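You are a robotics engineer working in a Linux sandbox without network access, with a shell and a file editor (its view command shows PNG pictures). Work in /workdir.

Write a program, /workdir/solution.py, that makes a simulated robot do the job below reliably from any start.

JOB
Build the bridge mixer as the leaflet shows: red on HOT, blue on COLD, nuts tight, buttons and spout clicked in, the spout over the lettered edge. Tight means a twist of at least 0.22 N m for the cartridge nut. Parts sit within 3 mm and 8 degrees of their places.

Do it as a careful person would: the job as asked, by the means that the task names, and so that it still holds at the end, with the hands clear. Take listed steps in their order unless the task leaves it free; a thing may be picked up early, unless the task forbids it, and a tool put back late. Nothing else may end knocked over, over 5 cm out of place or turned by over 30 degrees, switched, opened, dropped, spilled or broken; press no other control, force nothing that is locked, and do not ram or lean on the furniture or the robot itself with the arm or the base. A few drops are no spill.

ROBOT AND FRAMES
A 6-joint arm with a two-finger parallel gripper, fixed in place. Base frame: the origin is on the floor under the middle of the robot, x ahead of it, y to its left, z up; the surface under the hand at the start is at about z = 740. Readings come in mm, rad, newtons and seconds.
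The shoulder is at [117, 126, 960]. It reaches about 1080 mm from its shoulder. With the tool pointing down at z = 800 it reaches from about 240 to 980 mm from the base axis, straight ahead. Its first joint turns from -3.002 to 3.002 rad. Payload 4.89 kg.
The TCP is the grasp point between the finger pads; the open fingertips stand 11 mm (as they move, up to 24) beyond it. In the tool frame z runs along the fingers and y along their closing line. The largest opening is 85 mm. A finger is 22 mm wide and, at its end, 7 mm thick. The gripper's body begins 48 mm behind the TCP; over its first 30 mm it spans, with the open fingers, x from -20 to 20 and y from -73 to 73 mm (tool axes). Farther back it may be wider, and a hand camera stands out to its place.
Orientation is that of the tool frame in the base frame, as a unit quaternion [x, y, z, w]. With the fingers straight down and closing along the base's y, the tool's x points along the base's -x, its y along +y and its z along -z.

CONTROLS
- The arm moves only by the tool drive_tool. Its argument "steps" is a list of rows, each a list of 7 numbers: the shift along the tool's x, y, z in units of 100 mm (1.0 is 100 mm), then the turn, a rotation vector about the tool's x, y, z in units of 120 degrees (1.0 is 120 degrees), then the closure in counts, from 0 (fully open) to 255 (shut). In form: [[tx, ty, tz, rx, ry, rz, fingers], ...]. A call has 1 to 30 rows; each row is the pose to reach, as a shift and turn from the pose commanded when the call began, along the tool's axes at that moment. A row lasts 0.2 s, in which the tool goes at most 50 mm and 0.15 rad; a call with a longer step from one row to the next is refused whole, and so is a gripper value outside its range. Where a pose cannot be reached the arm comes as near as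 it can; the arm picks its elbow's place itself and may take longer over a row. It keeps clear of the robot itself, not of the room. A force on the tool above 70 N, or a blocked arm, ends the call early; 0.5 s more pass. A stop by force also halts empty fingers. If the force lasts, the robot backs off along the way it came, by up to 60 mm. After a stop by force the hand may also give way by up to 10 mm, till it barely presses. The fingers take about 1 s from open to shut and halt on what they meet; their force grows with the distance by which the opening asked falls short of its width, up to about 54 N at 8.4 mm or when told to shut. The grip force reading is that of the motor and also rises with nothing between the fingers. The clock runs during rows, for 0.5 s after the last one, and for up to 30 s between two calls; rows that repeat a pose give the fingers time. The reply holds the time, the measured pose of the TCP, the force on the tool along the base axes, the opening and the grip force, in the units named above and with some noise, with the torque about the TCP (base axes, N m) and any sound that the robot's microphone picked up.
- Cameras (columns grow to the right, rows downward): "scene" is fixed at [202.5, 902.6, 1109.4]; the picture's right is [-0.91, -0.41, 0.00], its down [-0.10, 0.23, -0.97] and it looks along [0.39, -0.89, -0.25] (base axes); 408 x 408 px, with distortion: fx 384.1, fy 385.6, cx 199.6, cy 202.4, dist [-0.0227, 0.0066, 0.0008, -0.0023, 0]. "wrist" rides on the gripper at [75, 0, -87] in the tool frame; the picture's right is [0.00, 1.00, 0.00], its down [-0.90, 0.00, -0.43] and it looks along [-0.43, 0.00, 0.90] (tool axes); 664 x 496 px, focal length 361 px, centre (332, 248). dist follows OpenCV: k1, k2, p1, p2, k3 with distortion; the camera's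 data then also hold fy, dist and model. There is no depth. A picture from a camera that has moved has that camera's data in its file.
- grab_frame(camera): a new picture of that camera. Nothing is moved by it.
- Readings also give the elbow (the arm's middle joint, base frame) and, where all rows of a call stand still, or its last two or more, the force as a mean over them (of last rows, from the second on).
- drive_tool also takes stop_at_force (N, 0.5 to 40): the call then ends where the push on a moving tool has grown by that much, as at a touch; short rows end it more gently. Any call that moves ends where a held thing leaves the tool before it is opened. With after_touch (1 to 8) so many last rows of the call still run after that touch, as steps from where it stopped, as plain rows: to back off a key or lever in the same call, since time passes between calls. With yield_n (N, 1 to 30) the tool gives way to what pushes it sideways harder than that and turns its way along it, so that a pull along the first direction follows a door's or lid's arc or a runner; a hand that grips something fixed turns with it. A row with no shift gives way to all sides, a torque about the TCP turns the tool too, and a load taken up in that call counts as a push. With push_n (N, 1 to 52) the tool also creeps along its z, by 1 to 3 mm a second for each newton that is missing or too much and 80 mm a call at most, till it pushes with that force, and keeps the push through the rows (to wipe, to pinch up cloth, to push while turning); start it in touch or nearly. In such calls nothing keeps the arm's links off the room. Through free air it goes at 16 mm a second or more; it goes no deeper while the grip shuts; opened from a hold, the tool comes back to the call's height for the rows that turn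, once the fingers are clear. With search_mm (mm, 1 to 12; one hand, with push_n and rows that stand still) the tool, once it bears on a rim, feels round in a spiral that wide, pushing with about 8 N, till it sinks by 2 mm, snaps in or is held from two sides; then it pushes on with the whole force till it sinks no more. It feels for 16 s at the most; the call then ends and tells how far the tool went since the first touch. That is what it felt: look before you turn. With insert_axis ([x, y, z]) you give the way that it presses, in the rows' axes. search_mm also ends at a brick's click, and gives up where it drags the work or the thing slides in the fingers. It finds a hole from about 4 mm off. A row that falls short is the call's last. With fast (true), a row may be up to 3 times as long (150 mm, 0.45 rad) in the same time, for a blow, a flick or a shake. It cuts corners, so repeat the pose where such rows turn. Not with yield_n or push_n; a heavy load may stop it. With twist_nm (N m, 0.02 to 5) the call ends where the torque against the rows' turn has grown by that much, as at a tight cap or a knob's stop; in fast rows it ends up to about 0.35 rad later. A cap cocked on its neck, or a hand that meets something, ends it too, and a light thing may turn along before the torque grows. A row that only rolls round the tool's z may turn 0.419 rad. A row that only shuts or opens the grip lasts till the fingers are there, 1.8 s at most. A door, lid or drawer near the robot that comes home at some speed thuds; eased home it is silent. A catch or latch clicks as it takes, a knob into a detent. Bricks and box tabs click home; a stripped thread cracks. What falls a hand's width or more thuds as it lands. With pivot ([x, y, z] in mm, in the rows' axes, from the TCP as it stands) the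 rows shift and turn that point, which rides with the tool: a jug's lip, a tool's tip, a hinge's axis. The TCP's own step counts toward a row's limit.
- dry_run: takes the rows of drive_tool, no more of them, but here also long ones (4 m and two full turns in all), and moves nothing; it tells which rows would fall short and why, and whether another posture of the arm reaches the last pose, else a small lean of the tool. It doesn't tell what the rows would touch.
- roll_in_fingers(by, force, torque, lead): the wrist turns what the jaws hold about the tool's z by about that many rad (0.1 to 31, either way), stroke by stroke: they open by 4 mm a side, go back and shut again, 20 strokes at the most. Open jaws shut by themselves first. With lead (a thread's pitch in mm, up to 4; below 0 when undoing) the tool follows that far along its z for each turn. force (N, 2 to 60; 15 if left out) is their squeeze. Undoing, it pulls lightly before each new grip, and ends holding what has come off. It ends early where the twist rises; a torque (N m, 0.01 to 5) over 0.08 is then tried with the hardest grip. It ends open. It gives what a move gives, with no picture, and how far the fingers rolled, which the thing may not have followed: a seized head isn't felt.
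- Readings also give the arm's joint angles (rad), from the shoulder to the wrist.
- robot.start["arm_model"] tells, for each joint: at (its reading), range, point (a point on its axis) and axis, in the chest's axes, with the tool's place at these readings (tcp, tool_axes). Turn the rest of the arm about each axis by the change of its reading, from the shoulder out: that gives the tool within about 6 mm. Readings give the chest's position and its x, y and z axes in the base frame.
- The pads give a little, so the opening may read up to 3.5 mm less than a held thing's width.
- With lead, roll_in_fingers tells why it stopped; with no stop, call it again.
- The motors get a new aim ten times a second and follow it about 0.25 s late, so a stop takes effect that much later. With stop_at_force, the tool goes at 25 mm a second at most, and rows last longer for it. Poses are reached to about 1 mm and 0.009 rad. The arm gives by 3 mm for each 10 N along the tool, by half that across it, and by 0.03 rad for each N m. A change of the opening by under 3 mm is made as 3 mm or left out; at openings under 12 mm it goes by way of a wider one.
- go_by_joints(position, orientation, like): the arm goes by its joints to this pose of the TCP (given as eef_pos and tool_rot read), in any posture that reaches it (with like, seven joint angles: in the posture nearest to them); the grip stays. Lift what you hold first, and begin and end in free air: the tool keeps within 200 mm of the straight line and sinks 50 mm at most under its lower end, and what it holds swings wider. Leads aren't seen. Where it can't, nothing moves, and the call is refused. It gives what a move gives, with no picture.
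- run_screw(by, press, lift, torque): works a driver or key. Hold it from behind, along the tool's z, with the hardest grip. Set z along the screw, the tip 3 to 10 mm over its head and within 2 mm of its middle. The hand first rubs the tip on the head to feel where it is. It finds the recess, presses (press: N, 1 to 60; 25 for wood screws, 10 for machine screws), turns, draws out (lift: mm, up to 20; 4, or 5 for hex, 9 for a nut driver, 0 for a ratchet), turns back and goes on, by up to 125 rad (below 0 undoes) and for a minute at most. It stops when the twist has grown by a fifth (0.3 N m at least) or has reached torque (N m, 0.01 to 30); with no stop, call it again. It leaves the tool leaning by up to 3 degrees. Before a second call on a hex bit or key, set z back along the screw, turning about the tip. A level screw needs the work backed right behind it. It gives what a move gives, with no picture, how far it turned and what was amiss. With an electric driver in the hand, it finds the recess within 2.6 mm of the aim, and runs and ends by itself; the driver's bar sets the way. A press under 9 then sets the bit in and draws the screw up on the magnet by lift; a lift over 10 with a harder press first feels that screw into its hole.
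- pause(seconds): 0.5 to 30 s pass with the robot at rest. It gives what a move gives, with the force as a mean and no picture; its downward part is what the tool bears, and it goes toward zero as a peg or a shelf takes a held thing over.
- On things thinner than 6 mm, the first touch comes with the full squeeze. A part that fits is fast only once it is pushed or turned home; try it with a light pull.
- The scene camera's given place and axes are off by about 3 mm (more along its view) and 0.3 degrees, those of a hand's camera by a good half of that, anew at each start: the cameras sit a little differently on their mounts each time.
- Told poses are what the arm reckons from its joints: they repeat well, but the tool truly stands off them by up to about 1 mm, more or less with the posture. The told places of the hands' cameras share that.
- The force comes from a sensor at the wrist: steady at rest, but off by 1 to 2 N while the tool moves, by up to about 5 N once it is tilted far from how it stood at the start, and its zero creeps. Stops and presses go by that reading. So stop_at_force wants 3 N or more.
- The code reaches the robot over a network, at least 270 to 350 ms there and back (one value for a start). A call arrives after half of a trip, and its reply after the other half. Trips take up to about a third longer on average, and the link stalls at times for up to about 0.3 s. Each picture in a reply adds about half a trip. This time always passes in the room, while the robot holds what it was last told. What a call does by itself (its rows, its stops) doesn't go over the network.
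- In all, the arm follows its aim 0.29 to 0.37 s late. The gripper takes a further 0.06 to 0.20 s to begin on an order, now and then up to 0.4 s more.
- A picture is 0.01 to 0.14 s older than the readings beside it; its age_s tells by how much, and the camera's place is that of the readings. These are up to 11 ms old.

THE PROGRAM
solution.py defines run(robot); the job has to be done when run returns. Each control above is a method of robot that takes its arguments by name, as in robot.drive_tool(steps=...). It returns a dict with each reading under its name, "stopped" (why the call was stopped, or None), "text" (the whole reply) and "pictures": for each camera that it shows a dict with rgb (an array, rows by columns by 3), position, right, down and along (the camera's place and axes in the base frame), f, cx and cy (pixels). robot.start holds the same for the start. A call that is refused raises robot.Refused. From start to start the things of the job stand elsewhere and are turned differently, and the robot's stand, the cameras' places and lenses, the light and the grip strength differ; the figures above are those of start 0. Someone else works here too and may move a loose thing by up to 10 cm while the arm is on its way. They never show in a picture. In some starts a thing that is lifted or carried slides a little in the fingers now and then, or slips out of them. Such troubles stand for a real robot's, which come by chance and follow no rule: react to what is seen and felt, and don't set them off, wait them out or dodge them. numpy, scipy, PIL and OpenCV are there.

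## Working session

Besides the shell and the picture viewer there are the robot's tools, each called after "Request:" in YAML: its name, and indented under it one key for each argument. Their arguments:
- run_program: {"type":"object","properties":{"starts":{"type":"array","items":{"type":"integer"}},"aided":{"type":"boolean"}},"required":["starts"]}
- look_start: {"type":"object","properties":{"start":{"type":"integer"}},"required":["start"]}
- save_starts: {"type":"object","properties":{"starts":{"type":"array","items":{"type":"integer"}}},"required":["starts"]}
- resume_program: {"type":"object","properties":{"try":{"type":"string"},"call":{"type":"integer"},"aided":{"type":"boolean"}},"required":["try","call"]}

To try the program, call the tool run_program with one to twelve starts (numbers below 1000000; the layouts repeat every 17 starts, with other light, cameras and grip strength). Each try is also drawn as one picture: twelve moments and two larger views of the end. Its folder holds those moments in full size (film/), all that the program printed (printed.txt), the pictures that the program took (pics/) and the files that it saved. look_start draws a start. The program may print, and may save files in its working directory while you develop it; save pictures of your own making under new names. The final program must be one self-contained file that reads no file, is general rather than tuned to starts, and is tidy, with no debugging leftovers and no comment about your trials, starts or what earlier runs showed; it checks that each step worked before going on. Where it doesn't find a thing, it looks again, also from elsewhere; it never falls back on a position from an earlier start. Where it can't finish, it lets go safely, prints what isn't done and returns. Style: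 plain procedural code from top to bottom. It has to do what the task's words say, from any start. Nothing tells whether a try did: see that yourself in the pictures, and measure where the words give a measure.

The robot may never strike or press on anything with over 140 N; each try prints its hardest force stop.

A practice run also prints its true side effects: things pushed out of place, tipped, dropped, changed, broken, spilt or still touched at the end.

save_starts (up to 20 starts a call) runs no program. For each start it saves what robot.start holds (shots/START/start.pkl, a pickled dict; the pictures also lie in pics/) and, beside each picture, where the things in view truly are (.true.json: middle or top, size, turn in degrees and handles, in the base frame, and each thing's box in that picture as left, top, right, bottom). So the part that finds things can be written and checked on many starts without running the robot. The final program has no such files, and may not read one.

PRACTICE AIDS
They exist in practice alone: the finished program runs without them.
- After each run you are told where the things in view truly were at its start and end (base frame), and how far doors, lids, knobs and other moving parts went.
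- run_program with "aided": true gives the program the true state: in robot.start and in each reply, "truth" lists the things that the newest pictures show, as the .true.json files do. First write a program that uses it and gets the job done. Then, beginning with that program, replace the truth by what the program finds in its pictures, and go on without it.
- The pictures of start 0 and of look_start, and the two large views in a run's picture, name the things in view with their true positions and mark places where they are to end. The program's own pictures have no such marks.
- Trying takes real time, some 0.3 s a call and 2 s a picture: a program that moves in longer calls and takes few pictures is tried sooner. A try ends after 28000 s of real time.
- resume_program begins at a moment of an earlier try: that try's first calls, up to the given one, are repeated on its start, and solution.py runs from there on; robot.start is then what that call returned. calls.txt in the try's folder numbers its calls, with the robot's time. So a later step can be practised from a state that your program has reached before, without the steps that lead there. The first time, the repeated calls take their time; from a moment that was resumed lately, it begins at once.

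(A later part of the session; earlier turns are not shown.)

```bash
cd /workdir; cat dev/p4_plan.py; cat dev/p3_arm.py
```

```text
# ---------------------------------------------------------------- keeping clear

CAMERA_BOXES = np.array([((35, -20, -126), (104, 20, -76)), ((-60, -24, -120), (-30, 24, -76))], float)
CORNERS = grid((0, 1), (0, 1), (0, 1))
PLENTY = 20.0


def surface(item):
    return apply(item.where, np.vstack([item.model.skin[:, :3], item.model.edges[:, :3]]))


def surroundings(skip=None):
    """Points on everything that the hand could meet, apart from the part in it."""
    rim = np.array(block((*BOARD_HALF, 1), (0, 0, 0))["edges"])[:, :3]
    things = [item for item in scene.fixed + scene.fitted + scene.loose if item is not skip]
    return cKDTree(np.vstack([apply(scene.base, rim[rim[:, 2] > 0.5] + (BOARD_X, 0, -1)), *map(surface, things)]))


def solid_hand(width, back=0):
    """The hand's boxes, drawn out backward to cover the way that it comes in."""
    boxes = np.vstack([hand_boxes(width), CAMERA_BOXES])
    boxes[:, 0, 2] -= back
    return boxes


def hand_corners(tool, boxes):
    return apply(tool, (boxes[:, :1] + CORNERS * (boxes[:, 1:] - boxes[:, :1])).reshape(-1, 3))


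def distance_to(points, tool, boxes):
    """The least distance from these points to the hand's boxes, up to PLENTY."""
    local = (tool[:3, :3].T @ points.T - tool[:3, :3].T @ tool[:3, 3:]).astype(np.float32)
    lows, highs = boxes[:, 0, :, None].astype(np.float32), boxes[:, 1, :, None].astype(np.float32)
    local = local.compress(((local > lows.min(0) - PLENTY) & (local < highs.max(0) + PLENTY)).all(0), 1)
    outside = np.maximum(np.maximum(lows - local, local - highs), 0)
    return np.sqrt((outside * outside).sum(1).min(initial=PLENTY ** 2))


def floor_gap(tool, boxes):
    corners = hand_corners(tool, boxes)
    return (corners[:, 2] - floor_height(corners)).min() + 0.5


def wall_gap(points):
    """How far these points keep inside the table's back and ends, where walls may stand."""
    x, y = ((points[:, :2] - scene.base[:2, 3]) @ scene.base[:2, :2]).T
    return min(TABLE_X + TABLE_HALF[0] - x.max(), TABLE_HALF[1] - abs(y).max())


def room(tool, boxes, obstacles):
    """The least gap that the hand and the arm leave to the floor, the walls and the obstacles, up to PLENTY."""
    least = floor_gap(tool, boxes)
    if least <= 0:
        return least
    joints = np.vstack([apply(tool, (0, 0, -185)), posture(tool).joints])
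    links = np.vstack([np.linspace(a, b, 5) for a, b in zip(joints, joints[1:])])
    least = min(least, obstacles.query(links, distance_upper_bound=90)[0].min() - 64, links[:, 2].min() - scene.base[2, 3] - 70)
    return min(least, wall_gap(links) - 64, wall_gap(hand_corners(tool, boxes)), distance_to(obstacles.data, tool, boxes))


def part_room(item, where, obstacles):
    return min(obstacles.query(apply(where, item.model.hull), distance_upper_bound=60)[0].min(), 60)


def lowest(tool):
    """Height of the lowest point of the hand and of what it holds."""
    points = [hand_corners(tool, solid_hand(arm.width))] + [apply(tool @ item.in_hand, item.model.hull) for item in scene.held]
    return np.vstack(points)[:, 2].min()


def route_to(goal):
    """Stops on a clear way up, across and down to the goal; None if there is no such way."""
    obstacles, boxes, start = surroundings(), solid_hand(arm.width), arm.aim
    home = pose(apply(scene.base, (-140, 0, 0)), DOWN)

    def raised(tool, height):
        return drawn_in(shifted(tool, Z * max(0, height - lowest(tool))))

    def clear(first, last, margin, carried):
        return all(posture(tool).spare > -3 and room(tool, boxes, obstacles) > margin
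                   and all(part_room(item, tool @ item.in_hand, obstacles) > margin for item in carried)
                   for tool in between(first, last, 20, 0.2))
    for height in scene.base[2, 3] + np.array([88, 115, 145, 180, 230, 290]):
        for detour in ([], [home]):
            stops = [raised(tool, height) for tool in (start, *detour, goal)]
            if (all(clear(a, b, 10, scene.held) for a, b in zip(stops, stops[1:]))
                    and clear(start, stops[0], 0.5, []) and clear(stops[-1], goal, 1, scene.held)):
                return stops + [goal]
    return None


# ---------------------------------------------------------------- choosing a grasp

SQUARE, TWO_WAYS = np.arange(4) * np.pi / 2, np.array([0, np.pi])


def hold(width, tips, end, flats=None, frame=pose(), pitch=135):
    """A stretch of a part that can be pinched.

    It has a width, heights for the fingertips, a height at which it ends, the turns of its flats if it is not round,
    and the most slant of the hand to it in degrees.
    """
    return SimpleNamespace(width=width, tips=tips, end=end, flats=flats, frame=frame, pitch=pitch)


def disc_holds(radius, height, tips, dome=0.0):
    """The holds of a squat round part: round its side from above and from below, and by its two faces."""
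    faces = pose((-radius, 0, height / 2), swing(Z, X))
    return (hold(2 * radius, tips, height - dome), hold(2 * radius, tips, height, frame=pose(height * Z, turn(X, np.pi))),
            *(hold(height, (3,), 2 * radius, TWO_WAYS + np.pi / 2, pose(rotation=turn(Z, way)) @ faces) for way in SQUARE))


def outline_holds(item):
    """Holds across a part's outline just as it lies, for when none of its own holds is free."""
    for heading in (turn(Z, way) for way in span(0, np.pi, np.pi / 18)):
        points = apply(item.where, item.model.hull) @ heading
        low, high = points.min(0), points.max(0)
        frame = np.linalg.inv(item.where) @ pose(heading @ [*(low + high)[:2] / 2, low[2]], heading)
        if high[1] - low[1] < 66:
            yield hold(high[1] - low[1], (2, 5), high[2] - low[2], TWO_WAYS, frame, pitch=65)


def part(*holds, top, seat, release=None, turns=24, pitch=16, push=6, slack=2.5):
    """How a kind of part is handled. The first hold serves to fit it, the others only to move it.

    top, seat, release: heights over the board of what it goes onto, of its foot in the end, and when it is let go.
    turns: in how many turns about its axis it fits. pitch: the most slant of the hand to that axis, in degrees.
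    push, slack: the force at which lowering it stops, and how far short of its release that may happen.
    """
    return SimpleNamespace(holds=holds, top=top, seat=seat, release=release or seat, turns=turns, pitch=pitch, push=push,
                           slack=slack)


STEM_TOP = 118.0
CARTRIDGE = part(hold(8, (49,), 63.6, SQUARE), hold(14.6, (31,), 45.5), top=NECK, seat=48, turns=4, push=20)
BUTTON = part(*disc_holds(10.5, 13, (2.5,), dome=2.4), top=STEM_TOP, seat=112.5, push=12)
PARTS = {
    "red cartridge": CARTRIDGE,
    "blue cartridge": CARTRIDGE,
    "nut": part(*disc_holds(17, 16.2, (3, 6)), top=STEM_TOP, seat=63, release=67.5),
    "shroud": part(hold(42, (6, 3, 11), 22), top=STEM_TOP, seat=58),
    "handle": part(hold(36, (3, 5.5), 9.5, SQUARE + np.pi / 4, pitch=16), hold(58, (3, 5.5), 9.5, SQUARE),
                   *(hold(12, (14,), 29, frame=pose(9 * Z, swing(Z, way))) for way in (X, Y, -X, -Y)),
                   top=STEM_TOP, seat=94, turns=4, pitch=8),
    "red button": BUTTON,
    "blue button": BUTTON,
    "limiter": part(*disc_holds(9, 16.6, (8.5, 2.5)), top=NECK, seat=31.5, release=67.5),
    "ring": part(*disc_holds(17.8, 16, (4, 7)), top=NECK, seat=58),
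    "lift rod": part(hold(13.8, (68,), 81), hold(6, (38, 20), 62), top=GUIDE_TOP, seat=PLATE, pitch=76, slack=7),
    "spout": part(hold(17.7, (54, 42, 66, 30), 95), hold(20.8, (59,), 76.5, frame=pose(-2 * BEND * X)),
                  *(hold(19.5, (-11,), 11, frame=on_bend(a) @ pose(-0.9 * X)) for a in np.radians([40, 75, 110, 135, 160])),
                  top=NECK, seat=NECK - COLLAR, turns=1, pitch=76, push=20, slack=6),
}
TALL, REVERSIBLE = ("lift rod", "spout"), ("handle", "limiter", "ring")
BACK_OFF, HOVER, SPARE_OPENINGS = 45.0, 20.0, (16, 10, 6)
HEADINGS = [turn(Z, k * np.pi / 6) for k in range(12)]


def grasps(item, plan):
    """Ways to pinch a part, the cheapest first: each has a tool pose in the part's frame, a width and a cost."""
    kind, direct, found = PARTS[item.name], plan == "fit", []
    for number, stretch in enumerate(outline_holds(item) if plan == "shift" else kind.holds[:1] if direct else kind.holds):
        up = (item.where @ stretch.frame)[2, :3]
        level = np.arctan2(up[1], up[0]) if up[2] < 0.995 else -np.arctan2(item.where[1, 0], item.where[0, 0])
        ways = level + np.arange(24) * np.pi / 12 if stretch.flats is None else stretch.flats
        for way, pitch in grid(ways, np.radians(np.arange(-135, 136, 7.5))):
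            if abs(pitch) > np.radians(kind.pitch if direct else stretch.pitch) or abs(up @ (-np.sin(way), np.cos(way), 0)) > 0.65:
                continue
            about = turn(Z, way)
            rotation = about @ turn(Y, pitch) @ DOWN
            lean = np.arccos(np.clip(-up @ rotation[:, 2], -1, 1))
            for (rank, low), past in product(enumerate(stretch.tips), (11, 8.5, 6.5, 4, 2.5)):
                across, height = past - 11 * abs(np.cos(pitch)), low + 11 * abs(np.sin(pitch))
                if lean < 1.15 and max(low, height - across * min(abs(np.tan(pitch)), 10)) < stretch.end - 3.5:
                    tip = about @ (-np.copysign(across, pitch), 0, height)
                    cost = ((5 if direct else 2) * abs(pitch) + 2 * lean + 3 * abs(up @ rotation[:, 1])
                            + 0.7 * rank + (11 - past) / 2 + min(number, 2) * (plan != "shift"))
                    tool = stretch.frame @ pose(tip - finger_reach(stretch.width) * rotation[:, 2], rotation)
                    found.append(SimpleNamespace(tool=tool, width=stretch.width, cost=cost))
    return sorted(found, key=lambda grasp: grasp.cost)


def pick_cost(item, grasp, skin, obstacles, margin):
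    """How awkward a grasp is to take, and the opening to come in with; None if it cannot be taken."""
    tool = item.where @ grasp.tool
    if not all(within_reach(near, 2) for near in (tool, shifted(tool, 35 * Z), backed(tool, BACK_OFF))):
        return None
    shut = room(tool, solid_hand(grasp.width), obstacles)
    if shut < margin or distance_to(skin, tool, solid_hand(grasp.width + 3.6)) <= 0:
        return None
    pads_lie_flat = distance_to(skin, tool, solid_hand(grasp.width + 0.8)) > 0
    failures = sum(shift < 12 and twist < 0.3 for shift, twist in (apart(tool, other) for other in scene.missed))
    if failures > 1:
        return None
    awkward = abs(posture(tool).roll) / 6 + (0 if pads_lie_flat else 3) + 3 * failures
    for spare in SPARE_OPENINGS:
        boxes = solid_hand(grasp.width + spare, BACK_OFF)
        gap_left = min(room(tool, boxes, obstacles), 2 * distance_to(skin, tool, boxes))
        if gap_left > margin:
            return awkward + 8 / gap_left + 3 / shut + (16 - spare) / 5, grasp.width + spare
    return None


def placing(grasp, goals, obstacles, margin, limit=np.inf):
    """The best of the sorted (cost, pose) goals at which the hand can let the part go: (cost, pose), or None."""
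    best = None
    for cost, goal in goals:
        if cost + 0.5 > limit:
            break
        tool = goal @ grasp.tool
        cost += abs(posture(tool).roll) / 6
        if cost + 0.5 > limit or not all(within_reach(near, 8) for near in (tool, shifted(tool, 80 * Z), backed(tool, BACK_OFF))):
            continue
        gap_left = room(tool, solid_hand(grasp.width + 1), obstacles)
        if gap_left > margin:
            gap_left = min(room(tool, solid_hand(grasp.width + 10, BACK_OFF), obstacles),
                           room(shifted(tool, 25 * Z), solid_hand(grasp.width), obstacles))
        if gap_left > margin and cost + 8 / gap_left < limit:
            best, limit = (cost + 8 / gap_left, goal), cost + 8 / gap_left - 0.3
    return best


def seats(item, socket):
    """The poses in which a part may be let go at its socket, as goals."""
    kind = PARTS[item.name]
    return [(0, socket @ pose(kind.release * Z, turn(Z, 2 * np.pi * k / kind.turns))) for k in range(kind.turns)]


def free_spots(item, obstacles):
    """A few level, roomy spots within easy reach."""
    spots = apply(scene.base, grid(np.arange(-260, 160, 20), np.arange(-320, 321, 20), (0,)))
    spots[:, 2] = floor_height(spots)
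    ring = np.array(circle(item.model.radius + 12, 0))[:, :3]
    spots = spots[(floor_height(spots[:, None] + ring) == spots[:, 2:]).all(1) & (spots[:, 2] <= scene.base[2, 3])]
    gaps = obstacles.query(spots + 25 * Z)[0] - item.model.radius
    reach = np.linalg.norm((spots - arm.shoulder)[:, :2], axis=1)
    way = np.linalg.norm(spots - middle(item), axis=1)
    costs = 130 / gaps.clip(1, 80) + abs(reach - 550) / 150 + way / 400 + 5 * (way < 60) * (tilt(item.where) > 1)
    chosen = []
    for spot in spots[np.argsort(costs)]:
        if len(chosen) < 3 and all(np.linalg.norm(spot - other) > 120 for other in chosen):
            chosen.append(spot)
    return chosen


def parking_poses(item, grasp, spots, lying=True):
    """Poses in which to set a part down so that it is easier to take, as goals: upright, or else lying within reach."""
    way, model = np.arctan2(-grasp.tool[0, 1], grasp.tool[1, 1]), item.model
    attitudes = [] if item.name in TALL else [(0, turn(Z, -way))]
    if item.name in REVERSIBLE and tilt(item.where) > 1:
        attitudes += [(0, turn(X, np.pi) @ turn(Z, -way))]
    if lying:
        attitudes += [(8 if 1 < tilt(item.where) < 2 else 30, item.where[:3, :3])]
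    if lying and tilt(item.where) > 2:
        attitudes += [(4, turn(Y, np.pi / 2) @ turn(Z, spin)) for spin in (-way, np.pi - way)]
    goals = []
    for cost, attitude in attitudes:
        rest = pose([*-attitude[:2] @ model.middle, -(model.hull @ attitude[2]).min()], attitude)
        sunk = max(1.5 - hand_corners(rest @ grasp.tool, solid_hand(grasp.width + 1))[:, 2].min(), 0)
        for (rank, spot), heading in product(enumerate(spots), HEADINGS if sunk < (9 if cost else 1) else []):
            goal = pose(spot + sunk * Z, heading) @ rest
            outward = goal[:2, 2] @ unit((spot - arm.shoulder)[:2])
            goals.append((cost + 0.5 * rank + sunk + (3 * abs(outward + 0.4) if cost else 0), goal))
    return sorted(goals, key=lambda goal: goal[0])


def choose_grasp(item, socket):
    """The best grasp, with its opening and goal: one that serves to fit the part or else to set it down better."""
    obstacles, skin, sockets = surroundings(item), surface(item), seats(item, socket)
    spots = free_spots(item, obstacles)
    plans = [*product((1.8, 0.3), ("fit",) if item.name in TALL else ("fit", "stand")), *product((1.8, 0.3), ("lay", "shift"))]
    for margin, plan in plans:
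        best, least = None, np.inf
        for grasp in grasps(item, plan):
            if grasp.cost + 1.5 > least or floor_gap(item.where @ grasp.tool, solid_hand(grasp.width)) < margin:
                continue
            goals = sockets if plan == "fit" else parking_poses(item, grasp, spots, plan != "stand")
            taking = goals and grasp.cost + goals[0][0] + 1.5 < least and pick_cost(item, grasp, skin, obstacles, margin)
            leaving = taking and placing(grasp, goals, obstacles, 1.2, least - grasp.cost - taking[0])
            if leaving:
                best, least = grasp, grasp.cost + taking[0] + leaving[0]
                best.opening, best.goal, best.plan = taking[1], leaving[1], plan
        if best:
            return best
    return None


# ---------------------------------------------------------------- the arm

DOWN = np.diag([-1.0, 1.0, -1.0])
CAMERA = pose((75, 0, -87), turn(Y, -0.4437) @ turn(Z, np.pi / 2))
UPPER_ARM, FOREARM, SIDE_STEP, WRIST_STEP, HAND_LENGTH = 425.0, 392.2, 134.0, 100.0, 242.0
ROLL_LIMIT, OPEN, SHUT, FULL_WIDTH = 2.95, 0, 255, 85.3

arm = SimpleNamespace()


def start_arm(robot):
    arm.robot, arm.grip, arm.mount_error, arm.clicked = robot, OPEN, pose(), False
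    arm.shoulder = np.array(robot.start["chest position"], float) + robot.start["arm_model"]["point"][0]
    take_reading(robot.start)
    arm.aim = arm.tool


def take_reading(reply):
    arm.reply = reply
    arm.tool = pose(reply["eef_pos"], Rotation.from_quat(reply["tool_rot"]).as_matrix())
    arm.width, arm.roll = reply["grip_width"], reply["joint angles"][-1]
    arm.force = np.array(reply["contact_force"], float)
    arm.clicked |= any(sound in str(reply.get("heard")) for sound in ("snap", "click"))


def posture(tool):
    """Reach to spare, first and last joint angle, and the places of the wrist's joints and the elbow."""
    wrist = tool[:3, 3] - HAND_LENGTH * tool[:3, 2] - arm.shoulder
    radius = max(np.hypot(wrist[0], wrist[1]), SIDE_STEP + 1)
    heading = np.arctan2(wrist[1], wrist[0]) - np.arcsin(SIDE_STEP / radius)
    ahead, left = turn(Z, heading)[:, :2].T
    link = np.cross(tool[:3, 2], left)
    inner = wrist - WRIST_STEP * unit(link)
    end = inner - SIDE_STEP * left
    length = np.linalg.norm(end)
    rise = np.arctan2(end[2], end @ ahead) + np.arccos(
        np.clip((UPPER_ARM ** 2 + length ** 2 - FOREARM ** 2) / (2 * UPPER_ARM * length), -1, 1))
    elbow = UPPER_ARM * (np.cos(rise) * ahead + np.sin(rise) * Z)
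    spare = min(UPPER_ARM + FOREARM - 6 - length, length - 230, radius - 270, 500 * (np.linalg.norm(link) - 0.4))
    roll = np.arctan2(left @ tool[:3, 0], left @ tool[:3, 1])
    return SimpleNamespace(spare=spare, heading=heading, roll=roll,
                           joints=arm.shoulder + np.array([wrist, inner, end, elbow]))


def within_reach(tool, margin=0):
    stance = posture(tool)
    return stance.spare > margin and abs(stance.roll) < ROLL_LIMIT


def drawn_in(tool):
    """The pose, drawn toward the shoulder as far as is needed to reach it."""
    inward = unit((arm.shoulder - tool[:3, 3]) * [1, 1, 0])
    far = np.linalg.norm((tool[:3, 3] - arm.shoulder)[:2]) > 600
    for distance in range(0, 200, 10):
        moved = shifted(tool, inward * distance * (1 if far else -1))
        if posture(moved).spare > 2:
            return moved
    return tool


def lean_and_yaw(rotation):
    lean = swing(-Z, rotation[:, 2])
    return rotvec(lean), rotvec(lean.T @ rotation @ DOWN)[2]


def between(start, end, step=45.0, angle=0.135):
    """Poses along the straight way, turning the way round that the last joint allows."""
    (lean0, yaw0), (lean1, yaw1) = lean_and_yaw(start[:3, :3]), lean_and_yaw(end[:3, :3])
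    first, last = posture(start), posture(end)
    by_joints = last.heading - first.heading - last.roll + first.roll
    yaw = yaw1 - yaw0 + 2 * np.pi * np.round((by_joints - yaw1 + yaw0) / (2 * np.pi))
    shift = end[:3, 3] - start[:3, 3]
    count = int(np.ceil(max(np.linalg.norm(shift) / step, (abs(yaw) + np.linalg.norm(lean1 - lean0)) / angle, 1e-3)))
    return [pose(start[:3, 3] + s * shift, turn(lean0 + s * (lean1 - lean0), 1) @ turn(Z, yaw0 + s * yaw) @ DOWN)
            for s in np.arange(1, count + 1) / count]


def drive(poses, **options):
    """Send poses as rows, and keep track of the pose that is commanded. Returns why it stopped, or None."""
    for first in range(0, len(poses), 30):
        batch = poses[first:first + 30]
        steps = [np.linalg.inv(arm.aim) @ p for p in batch]
        rows = [[*map(float, s[:3, 3] / 100), *map(float, rotvec(s[:3, :3]) / np.radians(120)), arm.grip] for s in steps]
        take_reading(arm.robot.drive_tool(steps=rows, **options))
        note_reply(options)
        along = arm.tool[:3, 2]
        eased = shifted(arm.tool, -0.15 * (arm.force + along * (along @ arm.force)) * (np.linalg.norm(arm.force) > 5))
        shift, twist = apart(eased, batch[-1])
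        arm.aim = eased if arm.reply["stopped"] or "push_n" in options or shift > 2.5 or twist > 0.02 else batch[-1]
        if arm.reply["stopped"]:
            return arm.reply["stopped"]
    return None


def go(*stops, brisk=False, **options):
    """Move through these poses in straight lines. Returns why it stopped, or None."""
    poses = []
    for start, end in zip((arm.aim, *stops), stops):
        leg = between(start, end, 70, 0.3) if brisk else between(start, end)
        if brisk:
            leg[-1:] = between([start, *leg][-2], end, 35, 0.15)
        poses += leg + [end] * (len(leg) > 1)
    return drive(poses, **options, **({"fast": True} if brisk else {}))


def closure(width):
    return int(np.clip(round(3 * (FULL_WIDTH - width)), OPEN, SHUT))


def set_grip(counts):
    arm.grip = counts
    drive([arm.aim])


def look():
    """Take a picture with the hand at rest in free air, which also tells just where the hand has settled."""
    reply = arm.robot.grab_frame(camera="wrist")
    picture = reply["pictures"]["wrist"]
    arm.aim = arm.tool = told_camera(picture) @ np.linalg.inv(CAMERA)
    for item in scene.held:
        item.where = arm.tool @ item.in_hand
    note_picture(picture, reply)
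    return make_view(picture, arm.tool, arm.width, arm.mount_error)


def backed(tool, distance):
    return shifted(tool, -distance * tool[:3, 2])


def viewpoint(target, distance, pixel, rotation):
    """The tool pose from which the target shows this far off the picture's middle, in focal lengths."""
    ray = rotation @ CAMERA[:3, :3] @ unit(np.array([*pixel, 1.0]))
    return pose(target - distance * ray - rotation @ CAMERA[:3, 3], rotation)
```

```bash
cd /workdir; cat dev/p1_models.py; cat dev/p2_vision.py
```

```text
"""Assemble the bridge mixer with a wrist camera, edge models of the parts and force-guarded moves."""
from itertools import product
from types import SimpleNamespace

import cv2
import numpy as np
from scipy import ndimage
from scipy.spatial import cKDTree
from scipy.spatial.transform import Rotation

X, Y, Z = np.eye(3)
PLAIN, BRASS, RED, BLUE, GREEN = range(5)
LEVEL = (1e-4, 1e-4)


# ---------------------------------------------------------------- geometry (mm, rad)

def unit(v):
    return v / np.maximum(np.linalg.norm(v, axis=-1, keepdims=True), 1e-12)


def turn(axis, angle):
    return Rotation.from_rotvec(np.asarray(axis, float) * angle).as_matrix()


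def rotvec(rotation):
    return Rotation.from_matrix(rotation).as_rotvec()


def swing(a, b):
    """The shortest rotation that takes direction a to direction b."""
    cross = np.cross(a, b)
    if np.linalg.norm(cross) < 1e-9:
        return np.eye(3) if a @ b > 0 else turn(X, np.pi)
    return turn(unit(cross), np.arctan2(np.linalg.norm(cross), a @ b))


def pose(position=(0, 0, 0), rotation=np.eye(3)):
    matrix = np.eye(4)
    matrix[:3, :3], matrix[:3, 3] = rotation, position
    return matrix


def apply(matrix, points):
    return np.asarray(points, float) @ matrix[:3, :3].T + matrix[:3, 3]


def shifted(matrix, shift):
    return pose(matrix[:3, 3] + shift, matrix[:3, :3])


def tilt(matrix):
    """Angle between a part's axis and the vertical."""
    return np.arccos(np.clip(matrix[2, 2], -1, 1))


def apart(a, b):
    """Distance and angle between two poses."""
    return np.linalg.norm(a[:3, 3] - b[:3, 3]), np.linalg.norm(rotvec(a[:3, :3].T @ b[:3, :3]))


def grid(*axes):
    return np.stack(np.meshgrid(*axes, indexing="ij"), -1).reshape(-1, len(axes))


def span(low, high, step):
    """Evenly spread values, about a step apart and half a step inside the ends."""
    count = max(1, round(abs(high - low) / step))
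    return low + (high - low) * (np.arange(count) + 0.5) / count


# ---------------------------------------------------------------- shapes
# A piece lists its sharp edges (point, tangent, outward), its hoops (centre, axis, radius and the
# surface's radial and axial normal), its skin (point, normal, colour) and a test for inner points.

EDGE_STEP, SKIN_STEP = 2.0, 3.0


def circle(radius, height, outward=(0, 1), centre=(0, 0)):
    return [[centre[0] + radius * np.cos(a), centre[1] + radius * np.sin(a), height, -np.sin(a), np.cos(a), 0,
             outward[0] * np.cos(a), outward[0] * np.sin(a), outward[1]]
            for a in span(0, 2 * np.pi, EDGE_STEP / radius)]


def line(start, end, outward):
    start, end = np.array(start, float), np.array(end, float)
    return [[*(start + (end - start) * s), *unit(end - start), *unit(np.array(outward, float))]
            for s in span(0, 1, EDGE_STEP / np.linalg.norm(end - start))]


def marks(edges):
    """A piece that is only lines on another's surface."""
    return dict(edges=edges, hoops=[], skin=[], inside=lambda p: np.zeros(len(p), bool), frame=pose())


def lathe(profile, colour=PLAIN, frame=pose(), sharp=True):
    """A turned piece; the (radius, height) profile runs out along the bottom and back along the top."""
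    corners = np.array(profile, float)
    ends = np.roll(corners, -1, 0)
    normals = unit(ends - corners)[:, ::-1] * [1, -1]
    edges, hoops, skin = [], [], []
    for start, end, normal, before in zip(corners, ends, normals, np.roll(normals, 1, 0)):
        if sharp and start[0] > 0 and normal @ before < 0.6:
            edges += circle(*start, unit(normal + before))
        if start[0] + end[0] == 0:
            continue
        length = np.linalg.norm(end - start)
        if normal[0] > 0.2:
            hoops += [[0, 0, z, *Z, r, *normal] for r, z in start + np.outer(span(0, 1, EDGE_STEP / length), end - start)]
        for r, z in start + np.outer(span(0, 1, SKIN_STEP / length), end - start):
            skin += [[*e[:3], *e[6:], colour] for e in circle(r, z, normal)[::2]]
    section = np.zeros((8 * int(corners[:, 1].max()) + 24, 8 * int(corners[:, 0].max()) + 16), np.uint8)
    cv2.fillPoly(section, [np.round(corners * 8 + [0, 8]).astype(np.int32)], 1)

    def inside(p):
        rows = np.clip(np.round(p[:, 2] * 8 + 8).astype(int), 0, section.shape[0] - 1)
        columns = np.clip(np.round(np.hypot(p[:, 0], p[:, 1]) * 8).astype(int), 0, section.shape[1] - 1)
        return section[rows, columns] > 0
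    return dict(edges=edges, hoops=hoops, skin=skin, inside=inside, frame=frame)


def rod(radius, low, high, colour=PLAIN, frame=pose(), sharp=True):
    return lathe([(0, low), (radius, low), (radius, high), (0, high)], colour, frame, sharp)


def tube(bore, radius, low, high, colour=PLAIN, frame=pose()):
    return lathe([(bore, low), (radius, low), (radius, high), (bore, high)], colour, frame)


def block(half, centre, colour=PLAIN):
    half = np.array(half, float)
    edges, skin = [], []
    for k in range(3):
        along, u, v = np.roll(np.eye(3), -k, 0)
        for a, b in grid((-1, 1), (-1, 1)):
            outward = a * u + b * v
            edges += line((outward - along) * half, (outward + along) * half, outward)
        for side, a, b in grid((-1, 1), *(span(-h, h, 2 * SKIN_STEP) for h in (u @ half, v @ half))):
            skin.append([*(side * along * half + a * u + b * v), *(side * along), colour])
    return dict(edges=edges, hoops=[], skin=skin, inside=lambda p: (abs(p) < half).all(1), frame=pose(centre))


def shape(*pieces, cell=0.7):
    """Join pieces into one model, with a voxel grid that tells what hides what."""
    def gather(key, width, directions):
        parts = []
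        for piece in pieces:
            rows = np.array(piece[key], float).reshape(-1, width)
            rows[:, :3] = apply(piece["frame"], rows[:, :3])
            for k in directions:
                rows[:, k:k + 3] = rows[:, k:k + 3] @ piece["frame"][:3, :3].T
            parts.append(rows)
        return np.vstack(parts)

    def inside(points):
        return np.any([p["inside"](apply(np.linalg.inv(p["frame"]), points)) for p in pieces], 0)
    edges, hoops, skin = gather("edges", 9, (3, 6)), gather("hoops", 9, (3,)), gather("skin", 7, (3,))
    skin = skin[~inside(skin[:, :3] + 0.4 * skin[:, 3:6])]
    edges = edges[~inside(edges[:, :3] + 0.4 * edges[:, 6:])]
    low, high = skin[:, :3].min(0) - 3 * cell, skin[:, :3].max(0) + 3 * cell
    axes = [np.arange(a, b, cell) for a, b in zip(low, high)]
    solid = np.array([inside(grid([x], *axes[1:])).reshape(len(axes[1]), -1) for x in axes[0]])
    hull = np.vstack([edges[::2, :3], skin[::max(1, len(skin) // 250), :3]])
    mark = (skin[skin[:, 6] == skin[:, 6].max()] if skin[:, 6].any() else edges)[:, :3].mean(0)
    return SimpleNamespace(edges=edges, hoops=hoops, skin=skin, hull=hull, mark=mark, solid=solid, low=low, cell=cell, cover=skin[:, :3],
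                           middle=(low + high) / 2, radius=np.linalg.norm(skin[:, :3] - (low + high) / 2, axis=1).max())


def cartridge(colour):
    return shape(rod(9.2, 0, 26, colour), rod(12.6, 26, 27.4, BRASS), rod(7.3, 27.4, 45.5, colour),
                 block((3.8, 3.8, 9), (0, 0, 54.6), BRASS), rod(2.4, 63.6, 70, BRASS))


def button(colour):
    return shape(lathe([(0, 7), (2.7, 7), (2.7, 0), (10.5, 0), (10.5, 10.6), (6, 12.3), (0, 13)], colour))


def handle():
    profile = [(0, 10), (3.8, 10), (4.1, 20), (6, 24), (5, 26.5), (2.8, 29), (0, 29)]
    arms = [lathe(profile, frame=pose((0, 0, 9), swing(Z, way)), sharp=False) for way in (X, Y, -X, -Y)]
    square = [line(4.2 * (a + b) + z * Z, 4.2 * (a - b) + z * Z, (z - 9) * Z)
              for a, b in ((X, Y), (Y, X), (-X, Y), (-Y, X)) for z in (0, 18)]
    return shape(rod(11, 0, 18), marks(sum(square, [])), *arms)


BEND, BEND_HEIGHT, PIPE, COLLAR = 40.0, 83.2, 8.85, 23.5


def on_bend(angle):
    """The frame of the spout's pipe at this angle round its bend."""
    return pose((-BEND, 0, BEND_HEIGHT), turn(Y, -angle)) @ pose(BEND * X)


def spout():
    bend = [rod(PIPE, 0, 4.6, sharp=False, frame=on_bend(a) @ pose(-2.3 * Z)) for a in span(0, np.pi, np.pi / 32)]
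    mouth = pose((-2 * BEND, 0, 0))
    return shape(rod(8.8, 0, COLLAR, BRASS), marks(circle(8.8, 6.6, (1, 0)) + circle(8.8, 13.6, (1, 0))),
                 rod(18, COLLAR, COLLAR + 3), rod(PIPE, COLLAR + 3, BEND_HEIGHT, sharp=False), *bend,
                 rod(PIPE, 76.5, BEND_HEIGHT, frame=mouth, sharp=False), rod(10.4, 64, 76.5, frame=mouth), cell=1.0)


SPACING, PLATE, SHOULDER, NECK, GUIDE_X, GUIDE_TOP, DOT_X = 78.0, 21.7, 57.7, 74.0, 34.0, 52.0, -39.8


def mixer_base():
    plate = block((*PLATE_HALF, PLATE / 2), (0, 0, PLATE / 2))
    plate["edges"] = [edge for edge in plate["edges"] if edge[8] > 0]
    guide = [(3.5, PLATE), (7.9, PLATE), (7.9, GUIDE_TOP), (5.2, GUIDE_TOP), (3.5, GUIDE_TOP - 3)]
    pieces = [plate, lathe(guide, frame=pose(GUIDE_X * X)),
              rod(7.2, 0, 2 * SPACING, frame=pose((0, -SPACING, 41.4), swing(Z, Y)), sharp=False)]
    column = [(22.6, PLATE), (22.6, PLATE + 1), (17.3, PLATE + 3), (15.3, PLATE + 6), (15.3, SHOULDER - 7),
              (21, SHOULDER - 2), (21, SHOULDER)]
    for y, bore in ((SPACING, 11.3), (0, 10.4), (-SPACING, 11.3)):
        pieces += [lathe([(bore, PLATE), *column, (bore, SHOULDER)], frame=pose(y * Y)),
                   tube(bore, 13, SHOULDER, NECK, BRASS, pose(y * Y))]
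    dots = np.array([(DOT_X, SPACING, PLATE), (DOT_X, -SPACING, PLATE)])
    model = shape(*pieces, *(marks(circle(8, PLATE, centre=dot)) for dot in dots), cell=1.5)
    bare = np.isclose(model.cover[:, 2], PLATE) | np.isclose(model.cover[:, 2], 0)
    model.cover = np.vstack([model.cover[~bare], model.edges[:, :3], dots])
    return model


TABLE, TABLE_X, TABLE_HALF = -12.0, 35.0, (405.0, 740.0)
BOARD_X, BOARD_HALF, PLATE_HALF = 50.0, (160.0, 340.0), (54.5, 134.3)
ROD_HOLDER, SPOUT_HOLDER = (175, -200, 0), (178, 290, 0)


def holders():
    return [(shape(tube(bore, radius, 0, height, BRASS)), pose(place))
            for bore, radius, height, place in ((10.1, 17.8, 11.4, (-60, -200, 0)), (10.1, 17.8, 11.4, (20, 200, 0)),
                                                (4.2, 10.8, 24.5, ROD_HOLDER), (9.1, 16.9, 24, SPOUT_HOLDER))]


def leaflet():
    lean = pose(rotation=turn(Y, np.radians(27.8)))
    sheet, foot = block((2, 210, 157), (2, 0, 157)), block((96, 210, 2), (100, 0, 2))
    corners = apply(lean, [(0, -210, 280), (0, -210, 0), (0, 210, 0), (0, 210, 280)])
    rim = [line(start, end, -lean[:3, 0])[::3] for start, end in zip(corners, corners[1:])]
    sheet.update(edges=[], frame=lean @ sheet["frame"])
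    foot.update(edges=[])
    return shape(sheet, foot, marks(sum(rim, [])), cell=4.0)


def build_shapes():
    return {
        "red cartridge": cartridge(RED),
        "blue cartridge": cartridge(BLUE),
        "nut": shape(lathe([(14, 0), (17, 0), (17, 16.2), (8, 16.2), (8, 13.5), (14, 13.5)], BRASS)),
        "shroud": shape(lathe([(18.5, 0), (21, 0), (21, 22), (19.9, 26.5), (14.8, 31), (10, 34), (8.1, 34), (8.1, 26),
                               (18.5, 24)])),
        "handle": handle(),
        "red button": button(RED),
        "blue button": button(BLUE),
        "limiter": shape(tube(2.9, 9, 0, 16.6, GREEN), marks(circle(9, 6.7, (1, 0)) + circle(9, 9.8, (1, 0)))),
        "ring": shape(tube(14.7, 17.8, 0, 16)),
        "lift rod": shape(rod(3, 0, 65.5), lathe([(0, 65), (4.9, 65), (6.9, 67), (6.9, 81), (4.9, 83), (0, 83)]),
                          marks(circle(6.9, 67, (1, 0)) + circle(6.9, 81, (1, 0)) + circle(4.9, 83))),
        "spout": spout(),
        "base": mixer_base(),
        "leaflet": leaflet(),
    }


# ---------------------------------------------------------------- pictures

def finger_reach(width):
    """How far the fingertips stand beyond the TCP at this opening."""
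    return np.sqrt(57.5 ** 2 - (width / 2 - 5.5) ** 2) - 33


def hand_boxes(width):
    """The hand as boxes (low corner, high corner) in the tool frame, fingertips first."""
    gap, tip = width / 2, finger_reach(width)
    finger = [((-11, gap, tip - 38), (11, gap + 7.5, tip)),
              ((-8, gap, tip - 22), (8, gap + 14, tip - 3)),
              ((-14, gap + 3, tip - 48), (14, gap + 24, tip - 22)),
              ((-20, min(gap + 3, 12), -50), (20, gap + 28, tip - 38)),
              ((-20, gap + 3, -78), (20, max(gap + 33, 0.4 * gap + 41), tip - 44)),
              ((-20, gap + 3, -78), (20, max(gap + 33, 0.45 * gap + 49), tip - 57)),
              ((-20, gap + 3, -78), (20, max(gap + 34, 64), tip - 70))]
    mirrored = [((a[0], -b[1], a[2]), (b[0], -a[1], b[2])) for a, b in finger]
    body = [((-20, -45, -78), (20, 45, -48)), ((-40, -45, -150), (40, 45, -78))]
    return np.array([box for pair in zip(finger, mirrored) for box in pair] + body, float)


def project(view, points):
    """Pixels and depths of points in the base frame."""
    local = (points - view.camera[:3, 3]) @ view.camera[:3, :3]
    depth = np.maximum(local[..., 2], 1.0)
    return view.centre + view.focal * local[..., :2] / depth[..., None], depth


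def on_plane(view, pixels, height):
    """Where the rays through these pixels meet a level plane."""
    pixels = np.atleast_2d(pixels)
    rays = np.c_[(pixels - view.centre) / view.focal, np.ones(len(pixels))] @ view.camera[:3, :3].T
    return view.camera[:3, 3] + rays * ((height - view.camera[2, 3]) / np.minimum(rays[:, 2:], -1e-6))


def lookup(image, pixels):
    """Nearest samples of an image; pixels outside it give its border."""
    pixels = np.rint(pixels).astype(int)
    return image[pixels[..., 1].clip(0, image.shape[0] - 1), pixels[..., 0].clip(0, image.shape[1] - 1)]


def colour_classes(rgb):
    """Label each pixel as brass, red, blue, green or plain, after taking out the colour cast."""
    smooth = cv2.GaussianBlur(rgb.astype(np.float32), (0, 0), 0.8) + 4
    lit = smooth[smooth.sum(2) > np.percentile(smooth.sum(2), 40)]
    cast = np.clip(np.median(lit / lit.mean(1, keepdims=True), 0), 0.8, 1.2)
    red, green, blue = np.moveaxis(np.log(smooth / cast), 2, 0)
    classes = np.zeros(red.shape, np.uint8)
    classes[(green - blue > 0.33) & (red - green > 0.08)] = BRASS
    classes[(red - green > 0.45) & (red - green > 1.6 * (green - blue))] = RED
    classes[(blue - green > 0.24) & (blue - red > 0.4)] = BLUE
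    classes[(green - red > 0.2) & (green - blue > 0.25)] = GREEN
    return classes


def told_camera(picture):
    axes = np.array([picture[key] for key in ("right", "down", "along")], float).T
    return pose(picture["position"], Rotation.from_matrix(axes).as_matrix())


def make_view(picture, tool, width, mount_error):
    """A picture with its camera, its edge field, its colours and the part that the hand leaves free."""
    rgb, focal = picture["rgb"], picture["f"]
    centre = np.array([picture["cx"], picture["cy"]]) - 0.5
    if picture.get("dist") is not None:
        lens = np.array([[focal, 0, centre[0]], [0, picture.get("fy", focal), centre[1]], [0, 0, 1]])
        ideal = np.array([[focal, 0, centre[0]], [0, focal, centre[1]], [0, 0, 1]])
        rgb = cv2.undistort(rgb, lens, np.array(picture["dist"], float), None, ideal)
    view = SimpleNamespace(rgb=rgb, focal=focal, centre=centre, camera=told_camera(picture) @ mount_error,
                           colours=colour_classes(rgb))
    view.tone = cv2.GaussianBlur(np.log(rgb.astype(np.float32) + 25), (0, 0), 0.8)
    dx, dy = (cv2.Sobel(view.tone, cv2.CV_32F, a, 1 - a, scale=1 / 8) for a in (1, 0))
    energy = (dx * dx + dy * dy).mean(2)
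    view.faint = max(2.5 * np.sqrt(np.median(energy)), 0.012)
    free = np.zeros(rgb.shape[:2], np.uint8)
    free[3:-3, 3:-3] = 1
    for low, high in hand_boxes(width):
        corners = project(view, apply(tool, grid(*zip(low, high))))[0]
        cv2.fillConvexPoly(free, cv2.convexHull(np.rint(corners.clip(-3000, 3000)).astype(np.int32)), 0)
    view.free = cv2.erode(free, np.ones((5, 5), np.uint8)) > 0
    scale = view.free / (energy + view.faint ** 2)
    view.field = np.dstack([(dx * dx - dy * dy).mean(2) * scale, (2 * dx * dy).mean(2) * scale]).astype(np.float32)
    return view


# ---------------------------------------------------------------- fitting a shape to pictures

def filled(model, points):
    """Which of these points, in a model's own frame, lie inside it."""
    cells = np.clip(((points - model.low) / model.cell + 0.5).astype(int), 0, np.array(model.solid.shape) - 1)
    return model.solid[cells[..., 0], cells[..., 1], cells[..., 2]]


def unhidden(model, points, outward, eye):
    """Which points of a model the model itself does not hide from the eye."""
    steps = np.geomspace(0.6, 2 * model.radius, 22)[:, None, None]
    return ~filled(model, points + 1.1 * model.cell * outward + steps * unit(eye - points)).any(0)


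def in_sight(model, where, view, points):
    """Which base-frame points of a model show in a view, past the hand and the other known things."""
    eye, centre = view.camera[:3, 3], apply(where, model.middle)
    shown = lookup(view.free, project(view, points)[0])
    rays = points + np.arange(2, 130, 2.5)[:, None, None] * unit(eye - points)
    for item in known_things():
        offset = middle(item) - centre
        nearest = unit(eye - centre) * np.clip(offset @ unit(eye - centre), 0, 130)
        itself = item.model is model and np.linalg.norm(offset) < 20
        if item.name != "leaflet" and not itself and np.linalg.norm(offset - nearest) < item.model.radius + model.radius:
            shown &= ~filled(item.model, apply(np.linalg.inv(item.where), rays)).any(0)
    return shown


def outline(model, where, view):
    """Visible edge and silhouette points of a model: base-frame points, pixels and picture normals."""
    eye = apply(np.linalg.inv(where), view.camera[:3, 3])
    centres, axes, (radius, radial, axial) = model.hoops[:, :3], model.hoops[:, 3:6], model.hoops[:, 6:].T
    height = ((eye - centres) * axes).sum(1)
    toward = eye - centres - height[:, None] * axes
    cosine = (radial * radius - axial * height) / np.maximum(radial * np.linalg.norm(toward, axis=1), 1e-9)
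    toward, found = unit(toward), [model.edges]
    for side in (-1, 1):
        out = toward * cosine[:, None] + side * np.cross(axes, toward) * np.sqrt(1 - np.minimum(cosine ** 2, 1))[:, None]
        points, normals = centres + radius[:, None] * out, radial[:, None] * out + axial[:, None] * axes
        found.append(np.c_[points, unit(np.cross(normals, eye - points)), normals][abs(cosine) < 1])
    edges = np.vstack(found)
    edges = edges[unhidden(model, edges[:, :3], edges[:, 6:], eye)]
    points = apply(where, edges[:, :3])
    pixels, depth = project(view, points)
    along = project(view, points + edges[:, 3:6] @ where[:3, :3].T)[0] - pixels
    keep = np.flatnonzero(np.linalg.norm(along, axis=1) * depth > 0.3 * view.focal)
    keep = keep[np.sort(np.unique(pixels[keep] // 2 @ (1, 10000), return_index=True)[1])]
    return points[keep], pixels[keep], unit(along[keep])[:, ::-1] * [1, -1]


def painted(model, where, view):
    """The colours that a view shows on the visible skin of a model, and those that it should show."""
    eye = apply(np.linalg.inv(where), view.camera[:3, 3])
    skin = model.skin[(unit(eye - model.skin[:, :3]) * model.skin[:, 3:6]).sum(1) > 0.35]
    skin = skin[unhidden(model, skin[:, :3], skin[:, 3:6], eye)]
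    points = apply(where, skin[:, :3])
    keep = in_sight(model, where, view, points)
    return lookup(view.colours, project(view, points[keep])[0]), skin[keep, 6].astype(int)


def edge_offsets(view, pixels, normals, reach):
    """For each outline point: the distance along its normal to the picture's edge, and that edge's weight."""
    steps = np.arange(-reach - 1.5, reach + 1.6, 0.5)
    spots = (pixels[:, None] + normals[:, None] * steps[:, None]).astype(np.float32)
    tone = cv2.remap(view.tone, spots, None, cv2.INTER_LINEAR, borderMode=cv2.BORDER_REPLICATE)
    slope = np.sqrt(((tone[:, 2:] - tone[:, :-2]) ** 2).mean(2))
    left, middle, right, steps = slope[:, :-2], slope[:, 1:-1], slope[:, 2:], steps[2:-2]
    facing = (lookup(view.field, spots[:, 2:-2]) * doubled(normals)[:, None]).sum(2).clip(0)
    merit = ((middle >= left) & (middle > right)) * facing * np.sqrt(middle) * np.exp(-(steps / reach) ** 2)
    rows, best = np.arange(len(pixels)), merit.argmax(1)
    left, middle, right = left[rows, best], middle[rows, best], right[rows, best]
    offsets = steps[best] + (0.25 * (right - left) / np.maximum(2 * middle - left - right, 1e-9)).clip(-0.5, 0.5)
    return offsets, facing[rows, best] * (merit[rows, best] > 0)


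def doubled(normals):
    """Edge directions in the form in which the edge field holds them: at twice their angle."""
    return np.c_[normals[:, 0] ** 2 - normals[:, 1] ** 2, 2 * normals[:, 0] * normals[:, 1]]


def edge_equations(model, where, view, reach):
    """Outline points, pixel shift per mm of their motion, the shifts wanted, and their weights."""
    points, pixels, normals = outline(model, where, view)
    keep = in_sight(model, where, view, points)
    if keep.sum() < 4:
        return np.zeros((0, 3)), np.zeros((0, 3)), np.zeros(0), np.zeros(0)
    points, pixels, normals = points[keep], pixels[keep], normals[keep]
    offsets, weights = edge_offsets(view, pixels, normals, reach)
    slope = np.c_[view.focal * normals, -((pixels - view.centre) * normals).sum(1)] / project(view, points)[1][:, None]
    return points, slope @ view.camera[:3, :3].T, offsets, weights


def solve(rows, offsets, weights, prior, pull, reach):
    """A robust least-squares step, drawn toward pull with the stiffness matrix prior."""
    step = np.zeros(rows.shape[1])
    for width in (reach, reach / 2, reach / 4):
        trust = weights / (1 + ((offsets - rows @ step) / width) ** 2) ** 2
        step = np.linalg.solve((rows.T * trust) @ rows + prior, (rows.T * trust) @ offsets + prior @ pull)
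    return step


def nudged(where, step, pivot):
    rotation = turn(step[3:], 1)
    return pose(pivot + step[:3] + rotation @ (where[:3, 3] - pivot), rotation @ where[:3, :3])


def refine(model, where, views, reaches=(5, 4, 3, 2, 2), slack=(8, 8, 8, 0.3, 0.3, 0.3), axes=np.eye(3)):
    """Pull a pose onto the pictures' edges; slack is how far it may shift and turn along the axes."""
    frame = np.kron(np.eye(2), axes)
    prior = frame @ np.diag(np.array(slack, float) ** -2) @ frame.T
    gone = np.zeros(6)
    for reach in reaches:
        pivot = apply(where, model.middle)
        points, slopes, offsets, weights = map(np.concatenate, zip(*(edge_equations(model, where, v, reach) for v in views)))
        step = solve(np.c_[slopes, np.cross(points - pivot, slopes)], offsets, weights, prior, -gone, reach)
        where, gone = nudged(where, step, pivot), gone + step
    return where


def match(model, where, views):
    """How well a pose explains the pictures: the share of its outline found, and of its colours.

    Edges that are found in one direction only, as along a board's rim, count for less.
    """
    found, lopsided, count, colours = 0, 0, 5, [np.zeros(0)]
    for view in views:
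        points, pixels, normals = outline(model, where, view)
        keep = in_sight(model, where, view, points)
        if keep.sum() >= 4:
            offsets, weights = edge_offsets(view, pixels[keep], normals[keep], 2)
            hits = weights * np.exp(-offsets ** 2 / 1.5)
            found, count = found + hits.sum(), count + len(hits)
            lopsided += np.linalg.norm((hits - hits.mean()) @ doubled(normals[keep]))
            colours.append(np.equal(*painted(model, where, view)))
    colours = np.concatenate(colours)
    return (found - lopsided) / count, colours.sum() / max(len(colours), 1)
```

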